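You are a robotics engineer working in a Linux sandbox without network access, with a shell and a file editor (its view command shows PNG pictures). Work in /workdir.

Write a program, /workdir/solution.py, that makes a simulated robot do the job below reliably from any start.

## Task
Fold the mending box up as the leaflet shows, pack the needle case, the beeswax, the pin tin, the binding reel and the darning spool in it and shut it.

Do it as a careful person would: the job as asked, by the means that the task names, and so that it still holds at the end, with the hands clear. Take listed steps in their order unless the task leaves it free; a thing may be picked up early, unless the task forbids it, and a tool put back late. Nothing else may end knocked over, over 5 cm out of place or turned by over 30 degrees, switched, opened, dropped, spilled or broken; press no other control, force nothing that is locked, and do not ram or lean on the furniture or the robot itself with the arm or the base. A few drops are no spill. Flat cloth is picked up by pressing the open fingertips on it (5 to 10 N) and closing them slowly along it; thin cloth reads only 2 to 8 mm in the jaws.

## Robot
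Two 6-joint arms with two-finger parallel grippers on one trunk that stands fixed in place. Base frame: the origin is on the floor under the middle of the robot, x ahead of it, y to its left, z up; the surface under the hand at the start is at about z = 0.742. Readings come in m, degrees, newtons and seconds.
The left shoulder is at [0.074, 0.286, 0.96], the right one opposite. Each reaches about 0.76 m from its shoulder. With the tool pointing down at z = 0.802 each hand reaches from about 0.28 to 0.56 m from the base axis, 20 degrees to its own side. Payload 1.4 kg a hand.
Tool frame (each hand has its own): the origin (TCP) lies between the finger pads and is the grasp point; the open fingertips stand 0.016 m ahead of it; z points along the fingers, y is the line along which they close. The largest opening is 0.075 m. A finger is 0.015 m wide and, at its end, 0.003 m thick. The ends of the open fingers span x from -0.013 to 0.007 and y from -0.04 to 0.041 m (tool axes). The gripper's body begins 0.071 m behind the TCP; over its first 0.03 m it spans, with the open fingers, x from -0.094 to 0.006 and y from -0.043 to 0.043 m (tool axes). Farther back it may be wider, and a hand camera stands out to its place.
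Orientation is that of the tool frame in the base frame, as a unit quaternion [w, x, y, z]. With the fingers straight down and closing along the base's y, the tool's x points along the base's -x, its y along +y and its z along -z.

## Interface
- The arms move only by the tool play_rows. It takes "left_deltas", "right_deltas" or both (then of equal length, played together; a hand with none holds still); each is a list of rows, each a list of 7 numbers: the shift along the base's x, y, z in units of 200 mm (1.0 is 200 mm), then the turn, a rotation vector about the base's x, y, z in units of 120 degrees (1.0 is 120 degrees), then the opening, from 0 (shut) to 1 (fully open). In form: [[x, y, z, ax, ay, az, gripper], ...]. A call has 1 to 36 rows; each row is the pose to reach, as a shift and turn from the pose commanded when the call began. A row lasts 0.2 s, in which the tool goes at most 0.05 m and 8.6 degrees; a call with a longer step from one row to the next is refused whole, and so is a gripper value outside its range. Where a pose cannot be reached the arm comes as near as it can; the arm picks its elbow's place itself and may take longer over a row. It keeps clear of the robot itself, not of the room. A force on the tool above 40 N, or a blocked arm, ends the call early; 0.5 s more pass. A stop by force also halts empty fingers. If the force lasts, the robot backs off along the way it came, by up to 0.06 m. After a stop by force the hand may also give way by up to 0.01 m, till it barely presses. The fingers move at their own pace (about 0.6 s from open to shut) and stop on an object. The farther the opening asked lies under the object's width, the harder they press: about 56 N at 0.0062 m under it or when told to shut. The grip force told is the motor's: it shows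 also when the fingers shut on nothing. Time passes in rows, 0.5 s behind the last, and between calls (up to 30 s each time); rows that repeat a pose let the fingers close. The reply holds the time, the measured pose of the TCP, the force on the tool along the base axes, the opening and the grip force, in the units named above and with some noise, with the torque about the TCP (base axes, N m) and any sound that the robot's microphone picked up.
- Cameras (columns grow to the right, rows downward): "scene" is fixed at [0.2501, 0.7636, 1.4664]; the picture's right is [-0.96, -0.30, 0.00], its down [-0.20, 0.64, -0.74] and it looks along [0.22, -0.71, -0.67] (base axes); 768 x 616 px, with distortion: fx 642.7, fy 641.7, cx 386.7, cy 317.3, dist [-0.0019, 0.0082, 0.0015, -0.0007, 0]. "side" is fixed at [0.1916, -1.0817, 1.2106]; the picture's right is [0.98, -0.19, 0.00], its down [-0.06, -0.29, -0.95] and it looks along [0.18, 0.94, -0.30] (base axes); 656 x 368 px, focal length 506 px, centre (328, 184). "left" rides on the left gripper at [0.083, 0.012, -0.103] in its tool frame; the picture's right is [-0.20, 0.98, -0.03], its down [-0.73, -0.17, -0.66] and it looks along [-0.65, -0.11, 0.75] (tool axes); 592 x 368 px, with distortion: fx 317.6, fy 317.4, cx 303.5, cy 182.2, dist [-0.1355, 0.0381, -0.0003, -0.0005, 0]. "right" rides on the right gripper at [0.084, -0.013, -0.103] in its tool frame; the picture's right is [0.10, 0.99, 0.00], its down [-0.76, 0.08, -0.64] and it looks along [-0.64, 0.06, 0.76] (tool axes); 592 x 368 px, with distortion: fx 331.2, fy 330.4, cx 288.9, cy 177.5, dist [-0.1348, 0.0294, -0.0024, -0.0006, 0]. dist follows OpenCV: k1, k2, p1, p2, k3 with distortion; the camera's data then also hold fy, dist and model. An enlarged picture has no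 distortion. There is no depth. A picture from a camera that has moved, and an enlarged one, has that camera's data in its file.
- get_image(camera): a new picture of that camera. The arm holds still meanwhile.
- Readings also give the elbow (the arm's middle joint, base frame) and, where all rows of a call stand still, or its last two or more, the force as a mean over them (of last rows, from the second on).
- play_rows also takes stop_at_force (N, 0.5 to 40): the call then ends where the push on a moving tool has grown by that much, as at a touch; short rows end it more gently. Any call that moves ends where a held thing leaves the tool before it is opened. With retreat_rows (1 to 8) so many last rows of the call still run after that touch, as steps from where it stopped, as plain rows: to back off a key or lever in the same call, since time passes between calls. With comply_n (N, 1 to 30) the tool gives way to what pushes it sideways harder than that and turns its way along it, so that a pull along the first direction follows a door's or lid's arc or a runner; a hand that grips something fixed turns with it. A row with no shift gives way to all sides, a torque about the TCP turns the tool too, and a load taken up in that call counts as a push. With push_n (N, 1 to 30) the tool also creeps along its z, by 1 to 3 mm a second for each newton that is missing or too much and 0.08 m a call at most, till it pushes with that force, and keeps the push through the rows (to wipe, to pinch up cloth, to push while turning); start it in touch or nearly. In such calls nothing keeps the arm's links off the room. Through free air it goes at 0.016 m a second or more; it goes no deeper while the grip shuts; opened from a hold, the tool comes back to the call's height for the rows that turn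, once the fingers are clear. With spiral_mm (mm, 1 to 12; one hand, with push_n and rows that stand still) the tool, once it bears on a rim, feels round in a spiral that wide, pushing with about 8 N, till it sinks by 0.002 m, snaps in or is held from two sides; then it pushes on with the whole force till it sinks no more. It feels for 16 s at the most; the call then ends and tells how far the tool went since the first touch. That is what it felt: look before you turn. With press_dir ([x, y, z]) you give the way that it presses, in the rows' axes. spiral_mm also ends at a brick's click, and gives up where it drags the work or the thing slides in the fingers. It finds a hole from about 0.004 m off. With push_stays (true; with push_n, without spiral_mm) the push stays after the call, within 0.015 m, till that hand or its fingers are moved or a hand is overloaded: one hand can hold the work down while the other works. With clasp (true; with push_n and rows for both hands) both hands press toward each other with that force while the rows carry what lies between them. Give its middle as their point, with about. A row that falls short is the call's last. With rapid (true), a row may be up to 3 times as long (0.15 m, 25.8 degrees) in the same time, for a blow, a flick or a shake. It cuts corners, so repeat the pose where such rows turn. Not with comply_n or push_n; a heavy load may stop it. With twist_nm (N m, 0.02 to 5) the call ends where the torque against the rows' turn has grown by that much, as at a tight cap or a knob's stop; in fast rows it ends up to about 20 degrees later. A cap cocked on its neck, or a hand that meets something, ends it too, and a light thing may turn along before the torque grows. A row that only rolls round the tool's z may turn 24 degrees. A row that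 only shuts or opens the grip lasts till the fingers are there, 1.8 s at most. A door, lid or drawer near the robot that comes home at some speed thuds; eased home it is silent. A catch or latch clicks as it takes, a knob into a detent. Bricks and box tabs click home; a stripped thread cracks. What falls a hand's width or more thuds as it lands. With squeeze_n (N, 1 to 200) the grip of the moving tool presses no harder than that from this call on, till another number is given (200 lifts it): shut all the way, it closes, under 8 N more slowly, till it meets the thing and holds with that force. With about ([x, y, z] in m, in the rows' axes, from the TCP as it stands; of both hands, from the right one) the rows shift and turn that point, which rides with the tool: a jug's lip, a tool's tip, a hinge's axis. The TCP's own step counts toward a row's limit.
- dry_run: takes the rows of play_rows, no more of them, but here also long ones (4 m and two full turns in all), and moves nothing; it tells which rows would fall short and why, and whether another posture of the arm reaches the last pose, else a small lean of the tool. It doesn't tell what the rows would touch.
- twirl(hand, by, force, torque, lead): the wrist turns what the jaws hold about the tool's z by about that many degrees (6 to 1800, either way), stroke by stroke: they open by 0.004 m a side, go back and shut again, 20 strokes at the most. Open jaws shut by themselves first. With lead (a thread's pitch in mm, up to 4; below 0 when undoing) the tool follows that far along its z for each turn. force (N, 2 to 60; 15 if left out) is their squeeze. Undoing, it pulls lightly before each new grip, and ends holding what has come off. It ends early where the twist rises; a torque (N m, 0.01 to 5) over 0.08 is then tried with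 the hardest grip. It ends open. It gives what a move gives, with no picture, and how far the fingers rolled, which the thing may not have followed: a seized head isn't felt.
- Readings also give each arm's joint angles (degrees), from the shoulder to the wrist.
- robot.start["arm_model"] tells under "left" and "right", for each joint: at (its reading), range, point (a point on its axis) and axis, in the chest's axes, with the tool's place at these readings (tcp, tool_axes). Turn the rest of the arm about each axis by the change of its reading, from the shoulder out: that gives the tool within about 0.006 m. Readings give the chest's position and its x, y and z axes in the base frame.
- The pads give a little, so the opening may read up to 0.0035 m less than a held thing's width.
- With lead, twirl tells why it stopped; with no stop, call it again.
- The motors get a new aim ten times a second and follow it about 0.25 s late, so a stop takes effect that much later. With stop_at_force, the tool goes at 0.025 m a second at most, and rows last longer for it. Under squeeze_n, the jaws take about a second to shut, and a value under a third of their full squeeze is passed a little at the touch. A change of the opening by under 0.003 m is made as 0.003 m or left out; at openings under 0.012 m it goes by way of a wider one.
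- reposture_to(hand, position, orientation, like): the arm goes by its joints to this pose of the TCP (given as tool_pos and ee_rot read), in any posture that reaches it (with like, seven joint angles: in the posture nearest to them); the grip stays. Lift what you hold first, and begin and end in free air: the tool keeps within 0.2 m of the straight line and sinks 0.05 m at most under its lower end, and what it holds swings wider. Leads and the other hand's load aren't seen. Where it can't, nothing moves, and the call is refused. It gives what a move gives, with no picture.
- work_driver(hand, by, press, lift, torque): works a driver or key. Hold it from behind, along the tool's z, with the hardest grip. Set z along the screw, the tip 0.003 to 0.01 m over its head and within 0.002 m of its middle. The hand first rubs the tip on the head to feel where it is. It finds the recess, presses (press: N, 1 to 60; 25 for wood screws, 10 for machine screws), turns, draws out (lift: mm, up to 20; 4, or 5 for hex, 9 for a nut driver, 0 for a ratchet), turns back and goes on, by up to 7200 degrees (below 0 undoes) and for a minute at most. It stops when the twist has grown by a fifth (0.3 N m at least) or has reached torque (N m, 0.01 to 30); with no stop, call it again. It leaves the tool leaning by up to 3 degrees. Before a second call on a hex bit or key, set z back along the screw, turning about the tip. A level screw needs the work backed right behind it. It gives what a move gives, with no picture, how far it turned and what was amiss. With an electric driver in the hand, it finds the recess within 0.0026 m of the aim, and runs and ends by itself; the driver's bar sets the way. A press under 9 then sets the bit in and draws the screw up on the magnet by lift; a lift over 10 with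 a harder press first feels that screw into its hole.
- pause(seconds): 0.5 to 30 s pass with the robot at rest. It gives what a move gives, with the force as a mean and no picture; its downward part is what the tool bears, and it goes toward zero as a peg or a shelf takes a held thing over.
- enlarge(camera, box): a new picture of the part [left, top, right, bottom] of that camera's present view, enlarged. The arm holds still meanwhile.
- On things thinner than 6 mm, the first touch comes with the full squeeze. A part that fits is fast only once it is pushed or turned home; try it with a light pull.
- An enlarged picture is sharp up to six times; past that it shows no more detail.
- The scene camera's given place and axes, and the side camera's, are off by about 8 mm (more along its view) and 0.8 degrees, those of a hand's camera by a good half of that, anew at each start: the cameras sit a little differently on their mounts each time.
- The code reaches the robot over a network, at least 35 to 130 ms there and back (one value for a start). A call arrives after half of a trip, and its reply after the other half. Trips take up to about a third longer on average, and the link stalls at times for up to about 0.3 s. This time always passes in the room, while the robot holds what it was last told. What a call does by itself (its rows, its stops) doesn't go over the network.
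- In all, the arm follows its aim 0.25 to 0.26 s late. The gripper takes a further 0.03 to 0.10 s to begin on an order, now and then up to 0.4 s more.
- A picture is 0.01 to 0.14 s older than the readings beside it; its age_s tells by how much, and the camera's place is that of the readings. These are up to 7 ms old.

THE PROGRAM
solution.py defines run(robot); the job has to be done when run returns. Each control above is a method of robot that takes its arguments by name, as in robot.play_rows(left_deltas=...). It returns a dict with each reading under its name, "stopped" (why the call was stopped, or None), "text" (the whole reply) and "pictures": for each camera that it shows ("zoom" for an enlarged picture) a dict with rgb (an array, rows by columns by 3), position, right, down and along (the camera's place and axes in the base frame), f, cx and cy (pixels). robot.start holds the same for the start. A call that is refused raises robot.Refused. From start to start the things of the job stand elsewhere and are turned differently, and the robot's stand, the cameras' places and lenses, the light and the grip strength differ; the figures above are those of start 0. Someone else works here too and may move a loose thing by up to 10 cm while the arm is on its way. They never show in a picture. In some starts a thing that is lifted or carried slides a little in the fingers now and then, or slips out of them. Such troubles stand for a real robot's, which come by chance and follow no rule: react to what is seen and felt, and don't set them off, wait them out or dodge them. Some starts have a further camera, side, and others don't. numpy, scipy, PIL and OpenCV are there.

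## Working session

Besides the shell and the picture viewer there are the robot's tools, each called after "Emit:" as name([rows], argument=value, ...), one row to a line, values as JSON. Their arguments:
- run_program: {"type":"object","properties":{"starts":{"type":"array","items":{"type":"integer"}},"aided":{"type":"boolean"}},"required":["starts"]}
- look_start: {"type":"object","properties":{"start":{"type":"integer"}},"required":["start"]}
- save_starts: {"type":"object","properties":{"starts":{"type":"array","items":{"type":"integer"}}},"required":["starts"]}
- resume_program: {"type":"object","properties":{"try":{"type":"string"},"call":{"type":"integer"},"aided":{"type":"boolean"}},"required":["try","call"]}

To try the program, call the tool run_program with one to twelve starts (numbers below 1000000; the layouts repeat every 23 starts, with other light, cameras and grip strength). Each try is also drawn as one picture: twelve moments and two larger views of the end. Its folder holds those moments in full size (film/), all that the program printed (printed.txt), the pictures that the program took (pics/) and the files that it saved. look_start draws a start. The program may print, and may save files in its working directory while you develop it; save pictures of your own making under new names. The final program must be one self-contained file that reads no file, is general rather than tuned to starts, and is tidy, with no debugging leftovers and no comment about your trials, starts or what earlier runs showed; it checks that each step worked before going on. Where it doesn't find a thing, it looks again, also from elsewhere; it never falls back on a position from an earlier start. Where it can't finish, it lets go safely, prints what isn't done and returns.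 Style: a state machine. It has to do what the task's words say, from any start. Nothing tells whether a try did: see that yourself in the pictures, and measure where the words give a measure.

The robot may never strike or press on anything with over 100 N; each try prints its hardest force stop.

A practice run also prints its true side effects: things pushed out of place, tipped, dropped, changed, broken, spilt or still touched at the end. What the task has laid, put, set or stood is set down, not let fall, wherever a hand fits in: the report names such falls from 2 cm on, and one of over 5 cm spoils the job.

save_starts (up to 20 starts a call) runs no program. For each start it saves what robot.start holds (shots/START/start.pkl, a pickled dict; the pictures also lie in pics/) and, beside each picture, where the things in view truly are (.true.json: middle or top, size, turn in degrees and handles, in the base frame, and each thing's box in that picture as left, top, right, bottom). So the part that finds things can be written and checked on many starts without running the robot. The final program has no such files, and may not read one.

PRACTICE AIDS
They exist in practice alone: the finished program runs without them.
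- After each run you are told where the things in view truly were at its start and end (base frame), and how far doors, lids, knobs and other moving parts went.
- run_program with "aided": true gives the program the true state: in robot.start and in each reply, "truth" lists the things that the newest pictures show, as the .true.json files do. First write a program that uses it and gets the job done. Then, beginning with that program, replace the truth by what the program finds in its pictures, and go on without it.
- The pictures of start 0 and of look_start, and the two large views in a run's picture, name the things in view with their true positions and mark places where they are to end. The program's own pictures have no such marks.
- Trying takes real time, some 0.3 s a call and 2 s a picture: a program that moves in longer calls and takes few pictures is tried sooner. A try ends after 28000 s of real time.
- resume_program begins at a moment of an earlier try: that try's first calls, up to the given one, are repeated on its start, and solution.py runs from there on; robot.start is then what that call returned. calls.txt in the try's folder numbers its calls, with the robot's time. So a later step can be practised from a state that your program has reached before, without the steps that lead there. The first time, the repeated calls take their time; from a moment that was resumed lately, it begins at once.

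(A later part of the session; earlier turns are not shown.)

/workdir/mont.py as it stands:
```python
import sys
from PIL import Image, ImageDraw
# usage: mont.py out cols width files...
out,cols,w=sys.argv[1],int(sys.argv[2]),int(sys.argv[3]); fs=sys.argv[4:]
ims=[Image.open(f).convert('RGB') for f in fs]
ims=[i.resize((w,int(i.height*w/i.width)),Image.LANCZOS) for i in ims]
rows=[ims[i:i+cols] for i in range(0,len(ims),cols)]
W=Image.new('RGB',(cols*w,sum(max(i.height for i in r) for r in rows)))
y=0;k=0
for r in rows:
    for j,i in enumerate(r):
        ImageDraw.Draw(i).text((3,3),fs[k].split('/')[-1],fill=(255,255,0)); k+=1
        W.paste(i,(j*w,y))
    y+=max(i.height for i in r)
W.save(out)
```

View /tmp/m.png

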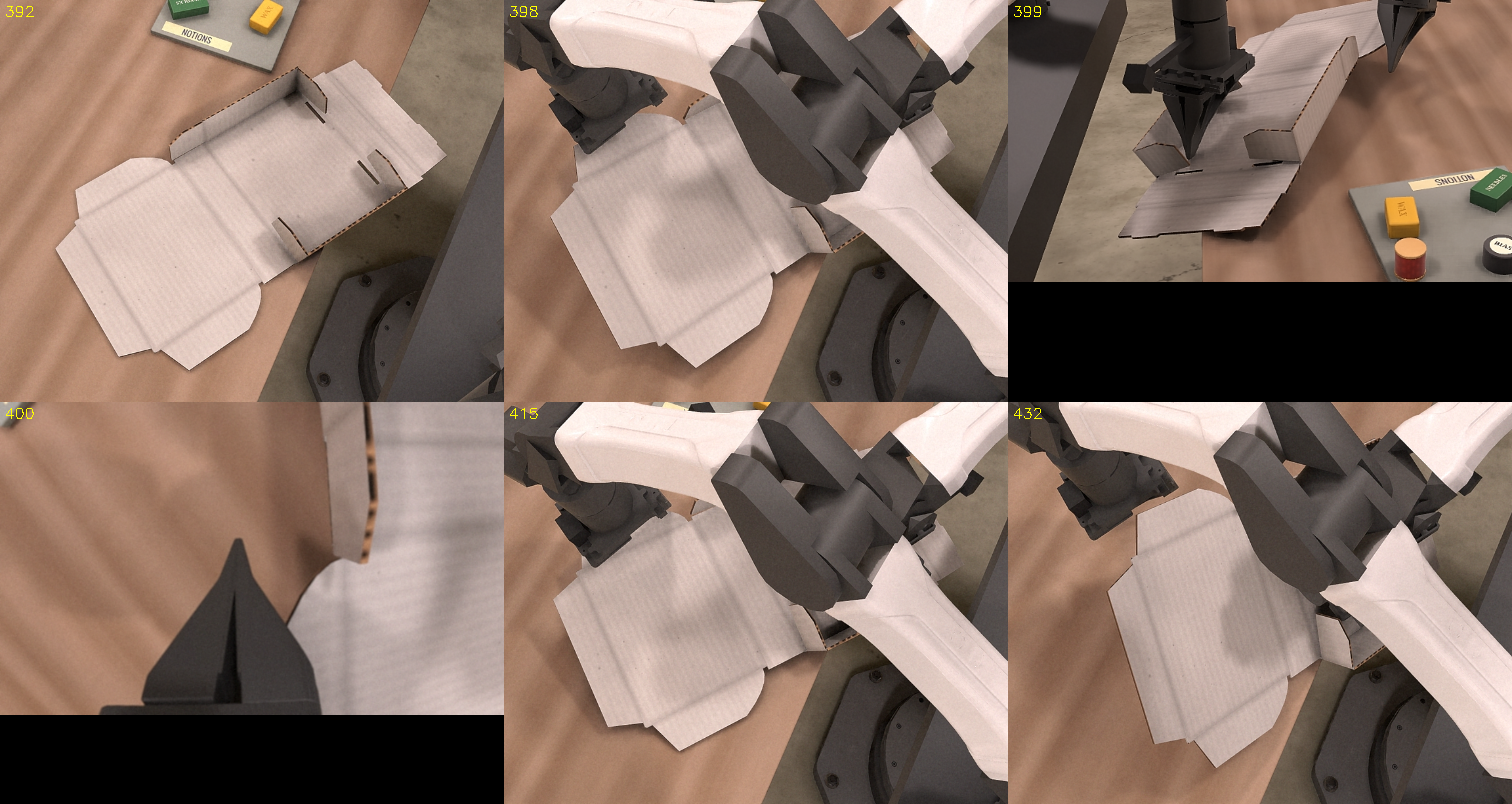

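```bash
cd /workdir && python3 mont.py /tmp/m.png 4 400 runs/057_*/ground.png runs/056_*/ground.png
```

```text
(no output)
```

View /tmp/m.png

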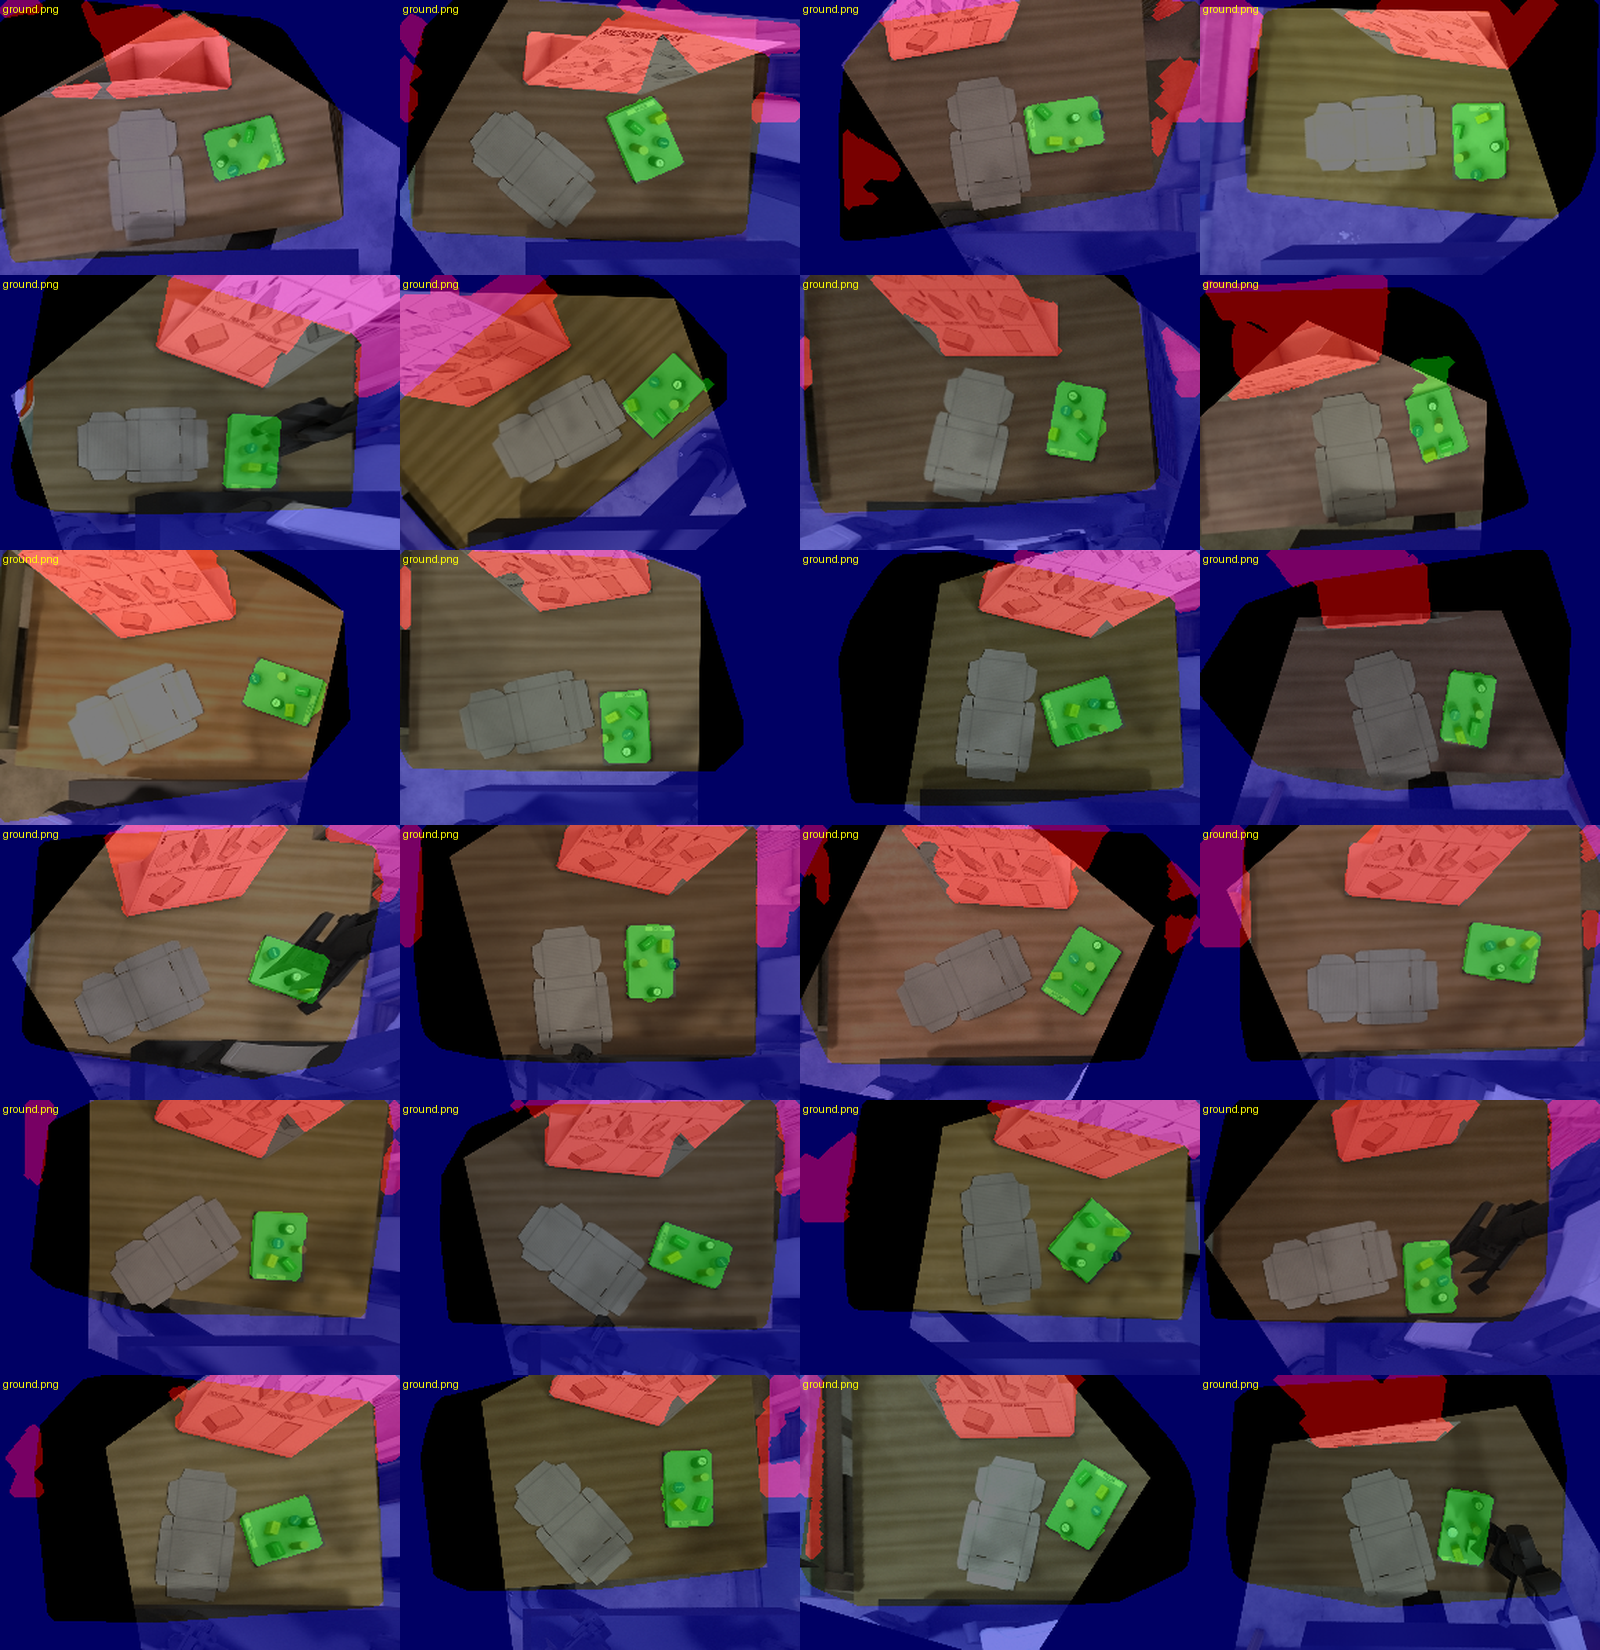

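```bash
cd /workdir && ls && wc -l src/*.py && cat build.sh && cat dryall.sh
```

```text
__pycache__
_t.py
ba.py
build.sh
data.py
dev.py
dry.py
dryall.sh
ed.py
feas.py
feas2.py
flat.py
kfit.py
kfit2.py
kfit3.py
kp.py
last.sh
lg.sh
mk.sh
mock.py
mont.py
old
pic.py
pics
plot.py
py.sh
rect.py
runs
shots
solution.py
src
src_057
start0
t1.py
t10.py
t11.py
t12.py
t13.py
t14.py
t15.py
t2.py
t3.py
t4.py
t5.py
t6.py
t7.py
t8.py
t9.py
top.py
tr.py
why.py
   291 src/arm.py
   103 src/base.py
   123 src/bench.py
   144 src/carton.py
    93 src/debug.py
   284 src/hands.py
   186 src/job.py
     1 src/k.py
    19 src/p.py
   169 src/plan.py
     3 src/r.py
   164 src/things.py
   249 src/track.py
    43 src/vision.py
   237 src/watch.py
   350 src/ways.py
    46 src/x.py
  2505 total
#!/bin/bash
# dev build; extra modules (e.g. r) are appended
cd /workdir/src; cat $(for m in base carton vision track things arm bench watch ways plan hands job debug "$@"; do echo $m.py; done) > ../solution.py; python3 -m py_compile ../solution.py
#!/bin/bash
cd /workdir; rm -f /tmp/dry_*.txt; echo ${@:-$(seq 0 22)} | tr ' ' '\n' | xargs -P2 -I{} sh -c 'python3 dry.py {} > /tmp/dry_{}.txt 2>&1'
cat /tmp/dry_*.txt | grep -v "^The box\|^Not done" | cut -c1-150
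```

```bash
cd /workdir && cat src/things.py
```

```text
# ---------------------------------------------------------------------------------------------
# The table and the things on it
# ---------------------------------------------------------------------------------------------

CELL, CORNER = 5 * MM, vec(0, -0.6)
CELLS = np.moveaxis(np.mgrid[:200, :290], 0, -1) * CELL + CORNER
BOARD, TALL = 9 * MM, 0.35


def distances(cells):
    """How far each cell is from the marked ones; below 0 among them."""
    return (ndimage.distance_transform_edt(~cells) - ndimage.distance_transform_edt(cells)) * CELL if cells.any() else np.ones(cells.shape)


def lookup(field, P):
    i, j = np.moveaxis(np.clip(np.round((P[..., :2] - CORNER) / CELL), 0, np.subtract(field.shape, 1)).astype(int), -1, 0)
    return field[i, j]


class Ground:
    """Maps of the distance to the table's edge, to the board and to whatever else stands about."""

    def __init__(self, blank=None, shots=()):
        self.edge = self.taken = self.board = self.tall = np.ones(CELLS.shape[:2])
        if shots:
            self.map(blank, shots)

    def map(self, blank, shots):
        """The table is what has the tint that is seen beside the flat blank."""
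        P = np.dstack([CELLS, np.full(CELLS.shape[:2], blank.T[2, 3])])
        off = panel_gaps(blank.stack, np.dstack([P, 0 * P[..., 0]])).min(-1)
        votes, weights = np.zeros((2,) + off.shape)
        for shot in shots:
            steep = (shot.T[2, 3] - P[..., 2]) / np.linalg.norm(shot.T[:3, 3] - P, axis=2)
            shown = shot.shows(P.reshape(-1, 3), shot.T).reshape(off.shape) & (steep > 0.25)
            L = np.log((sample(shot.colour, shot.project(P)) + 5) / (shot.white + 5))
            warmth, beside = L[..., 0] - L[..., 2], shown & (off > 0.015) & (off < 0.05)
            if beside.sum() > 300:
                warmth /= np.percentile(warmth[beside], 60)
                votes += shown * steep ** 3 * ((warmth > 0.5) & (warmth < 2.2))
                weights += shown * steep ** 3
        bare = ndimage.binary_propagation(off < 0.012, mask=ndimage.binary_opening((votes > 0.5 * weights) | (off < 0.012), iterations=3))
        top = cv2.fillConvexPoly(np.zeros(off.shape, np.uint8), cv2.convexHull(cv2.findNonZero(bare.astype(np.uint8))), 1) > 0
        self.edge = distances(~top)
        taken = ndimage.binary_opening((weights > 0) & ~bare & ((self.edge > 0.015) | (CELLS[..., 0] > 0.55)) & (CELLS[..., 0] > 0.22), iterations=3)
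        self.taken = self.tall = distances(ndimage.binary_propagation(distances(taken) < -0.03, mask=taken))

    def mark_board(self, items):
        """What the items stand on is the board, which is low."""
        far = cdist(CELLS.reshape(-1, 2), [(9, 9)] + [item.T[:2, 3] for item in items]).min(1).reshape(self.taken.shape)
        board = ndimage.binary_propagation(far < 0.035, mask=(self.taken < 0) & (self.edge > 0.015) & (far < 0.2))
        self.board, self.tall = distances(board), distances((self.taken < 0) & ~board)


# A mark is a part known by its colour: its width and its two ends as parts of the size, its hues and its least saturation.
Mark = namedtuple('Mark', 'width low high hues saturation')
Kind = namedtuple('Kind', 'size round marks')
LABEL, BLACK = Mark(0.72, 1, 1, None, None), Mark(1, 0, 1, None, None)
KINDS = {'needle case': Kind((50, 30, 18), False, [Mark(1, 0, 1, (98, 182), 0.22)]),
         'beeswax': Kind((45, 28.5, 20.5), False, [Mark(0.94, 0.05, 0.95, (26, 58), 0.42)]),
         'pin tin': Kind((38, 38, 21), True, [Mark(0.98, 0.65, 1, (187, 243), 0.32)]),
         'binding reel': Kind((38, 38, 20), True, [LABEL, BLACK]),
         'darning spool': Kind((30, 30, 30), True, [Mark(0.98, 0, 1, (-26, 46), 0.22), Mark(0.93, 0.1, 0.9, (-26, 16), 0.3)])}
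TIPS = (0, 2, 1, 3)
COMPASS = level_axes(np.arange(16) * math.pi / 8)[0][:, :2]


class Item:
    """A thing to pack: the pose of the middle of its foot, its size in m as it lies, and by how many quarter turns it has tipped over."""

    def __init__(self, name, T, scale=1.0, tipped=0):
        self.name, self.T, self.scale, self.tipped = name, T, scale, tipped
        self.upright = vec(*KINDS[name].size) * MM * scale
        self.size, self.round = self.upright[[0, 1 + tipped % 2, 2 - tipped % 2]], KINDS[name].round and tipped % 2 == 0
        self.body = T @ pose(rot(vec(tipped * 90 * DEG, 0, 0)), UP * self.size[2] / 2)

    def placed(self, T):
        return Item(self.name, T, self.scale, self.tipped)

    def prism(self, ring, heights):
        return apply(self.body, np.vstack([np.c_[ring, np.full(len(ring), z - self.upright[2] / 2)] for z in heights]))

    def ring(self):
        return COMPASS if KINDS[self.name].round else COMPASS / np.abs(COMPASS).max(1, keepdims=True)

    @cached_property
    def balls(self):
        P = self.prism(self.ring() * (self.upright[:2] / 2 - 4 * MM), np.linspace(4 * MM, self.upright[2] - 4 * MM, 3))
        return np.c_[P, np.full(len(P), 5 * MM)]

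    def extents(self, shot, mark):
        """How far the mark reaches in the picture in each direction of the compass. Of a band only the near side shows."""
        ring, (x, y, z) = self.ring(), apply(inv(self.body), shot.T[:3, 3])
        if KINDS[self.name].round and mark.low > 0 and (mark.high < 1 or z < 0):
            ring = level_axes(math.atan2(y, x) + np.linspace(-1.3, 1.3, 11))[0][:, :2]
        U = shot.project(self.prism(ring * self.upright[:2] * mark.width / 2, vec(mark.low, mark.high) * self.upright[2]))
        return np.nan_to_num(np.clip(U, 0, (shot.w, shot.h)) @ COMPASS.T).max(0)


def patches(shot, mark, density):
    """The extents of each patch that has the mark's colour; `density` is in pixels per m."""
    hue, saturation, value = cv2.split(cv2.cvtColor((shot.colour / shot.white).astype(np.float32), cv2.COLOR_RGB2HSV))
    if mark is LABEL:
        around = cv2.morphologyEx(value, cv2.MORPH_OPEN, np.ones((int(0.05 * density),) * 2))
        peak = cv2.dilate(value, np.ones((int(0.008 * density) | 1,) * 2))
        masks = [(2 * value > peak + around) & (peak > 2 * around) & (around < 0.55) & (saturation < 0.25)]
    elif mark is BLACK:
        masks = [(value < most) & (saturation < 0.4) for most in (0.2, 0.27, 0.35)]
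    else:
        tinted = ((hue - mark.hues[0]) % 360 < np.ptp(mark.hues)) & (value > 0.08)
        masks = [tinted & (saturation > mark.saturation + more) for more in (0, 0.1, 0.2)]
    found = []
    for mask in masks:
        mask = cv2.morphologyEx(cv2.morphologyEx(mask.astype(np.uint8), cv2.MORPH_CLOSE, np.ones((3, 3))), cv2.MORPH_OPEN, np.ones((3, 3)))
        outlines = cv2.findContours(mask, cv2.RETR_LIST, cv2.CHAIN_APPROX_SIMPLE)[0]
        found += [(c[:, 0] @ COMPASS.T).max(0) + 0.6 for c in outlines if -cv2.contourArea(c, True) > max(12, (0.008 * density) ** 2)]
    return found


def find_item(name, shots, table, level, near, tips):
    """An item as the shots show it, or None. It is likely to lie `near` a point, and tipped over by the first of `tips`.

    `level` gives the height of whatever lies under a point, or None off the table.
    """
    def fitted(sightings, place, yaw, tipped):
        def model(x):
            return Item(name, pose(rot(UP * x[3]), place + x[:3] * MM), 1 + 0.04 * x[4], tipped)

        def misses(x):
            item = model(x)
            off = [(item.extents(shot, mark) - seen) / (density * MM + 0.5) for shot, mark, seen, density in sightings]
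            return np.r_[np.concatenate(off), x[2] / 1.5, 2 * x[4], x[3] * 50 * item.round]

        result = least_squares(misses, vec(0, 0, 0, yaw, 0), method='lm', max_nfev=60)
        return np.sqrt((result.fun ** 2).mean()) + 0.3 * (tipped != tips[0]), model(result.x), sightings

    def agreeing(item):
        return list({s[0]: s for _, other, (s,) in reversed(offers) if apart(item.T, other.T)[0] < 0.015 and other.tipped == item.tipped}.values())

    def doubt(offer):
        return offer[0] - 0.5 * len(agreeing(offer[1])) + (near is not None and min(4 * np.linalg.norm(offer[1].T[:3, 3] - near), 1))

    kind, leads, offers = KINDS[name], [], []
    for shot, mark in itertools.product(shots, kind.marks):
        eye = shot.T[:3, 3]
        drop = eye[2] - table - BOARD - kind.size[2] * MM * (mark.low + mark.high) / 2
        for seen in patches(shot, mark, shot.f[0] * max(-shot.rays([shot.w / 2, shot.h / 2])[0, 2], 0.3) / drop):
            ray = shot.rays(seen @ COMPASS / 8)[0]
            place = eye + ray * drop / max(-ray[2], 0.05)
            density = shot.f[0] / np.linalg.norm(place - eye)
            if level(place) and 0.5 < 2 * seen.mean() / density / (kind.size[0] * MM) < 2:
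                leads.append(([(shot, mark, seen, density)], vec(*place[:2], level(place))))
    for tipped in tips:
        if offers and min(offers, key=doubt)[0] < 0.6 and min(map(doubt, offers)) < 0.6:
            break
        yaws = np.arange(1 if kind.round and tipped % 2 == 0 else 10) * 18 * DEG
        offers += [fitted(*lead, yaw, tipped) for lead in leads for yaw in yaws if tipped or lead[0][0][1] is not BLACK]
        offers = sorted((offer for offer in offers if offer[0] < 1.5), key=lambda offer: offer[0])
    if min(map(doubt, offers), default=9) < 1.15:
        best = min(offers, key=doubt)[1]
        r = fitted(agreeing(best), best.T[:3, 3], heading(best.T), best.tipped); r[1].note = '%d/%.1f t%d' % (len(r[2]), r[0], best.tipped); return r[1]  #D
        return fitted(agreeing(best), best.T[:3, 3], heading(best.T), best.tipped)[1]
```

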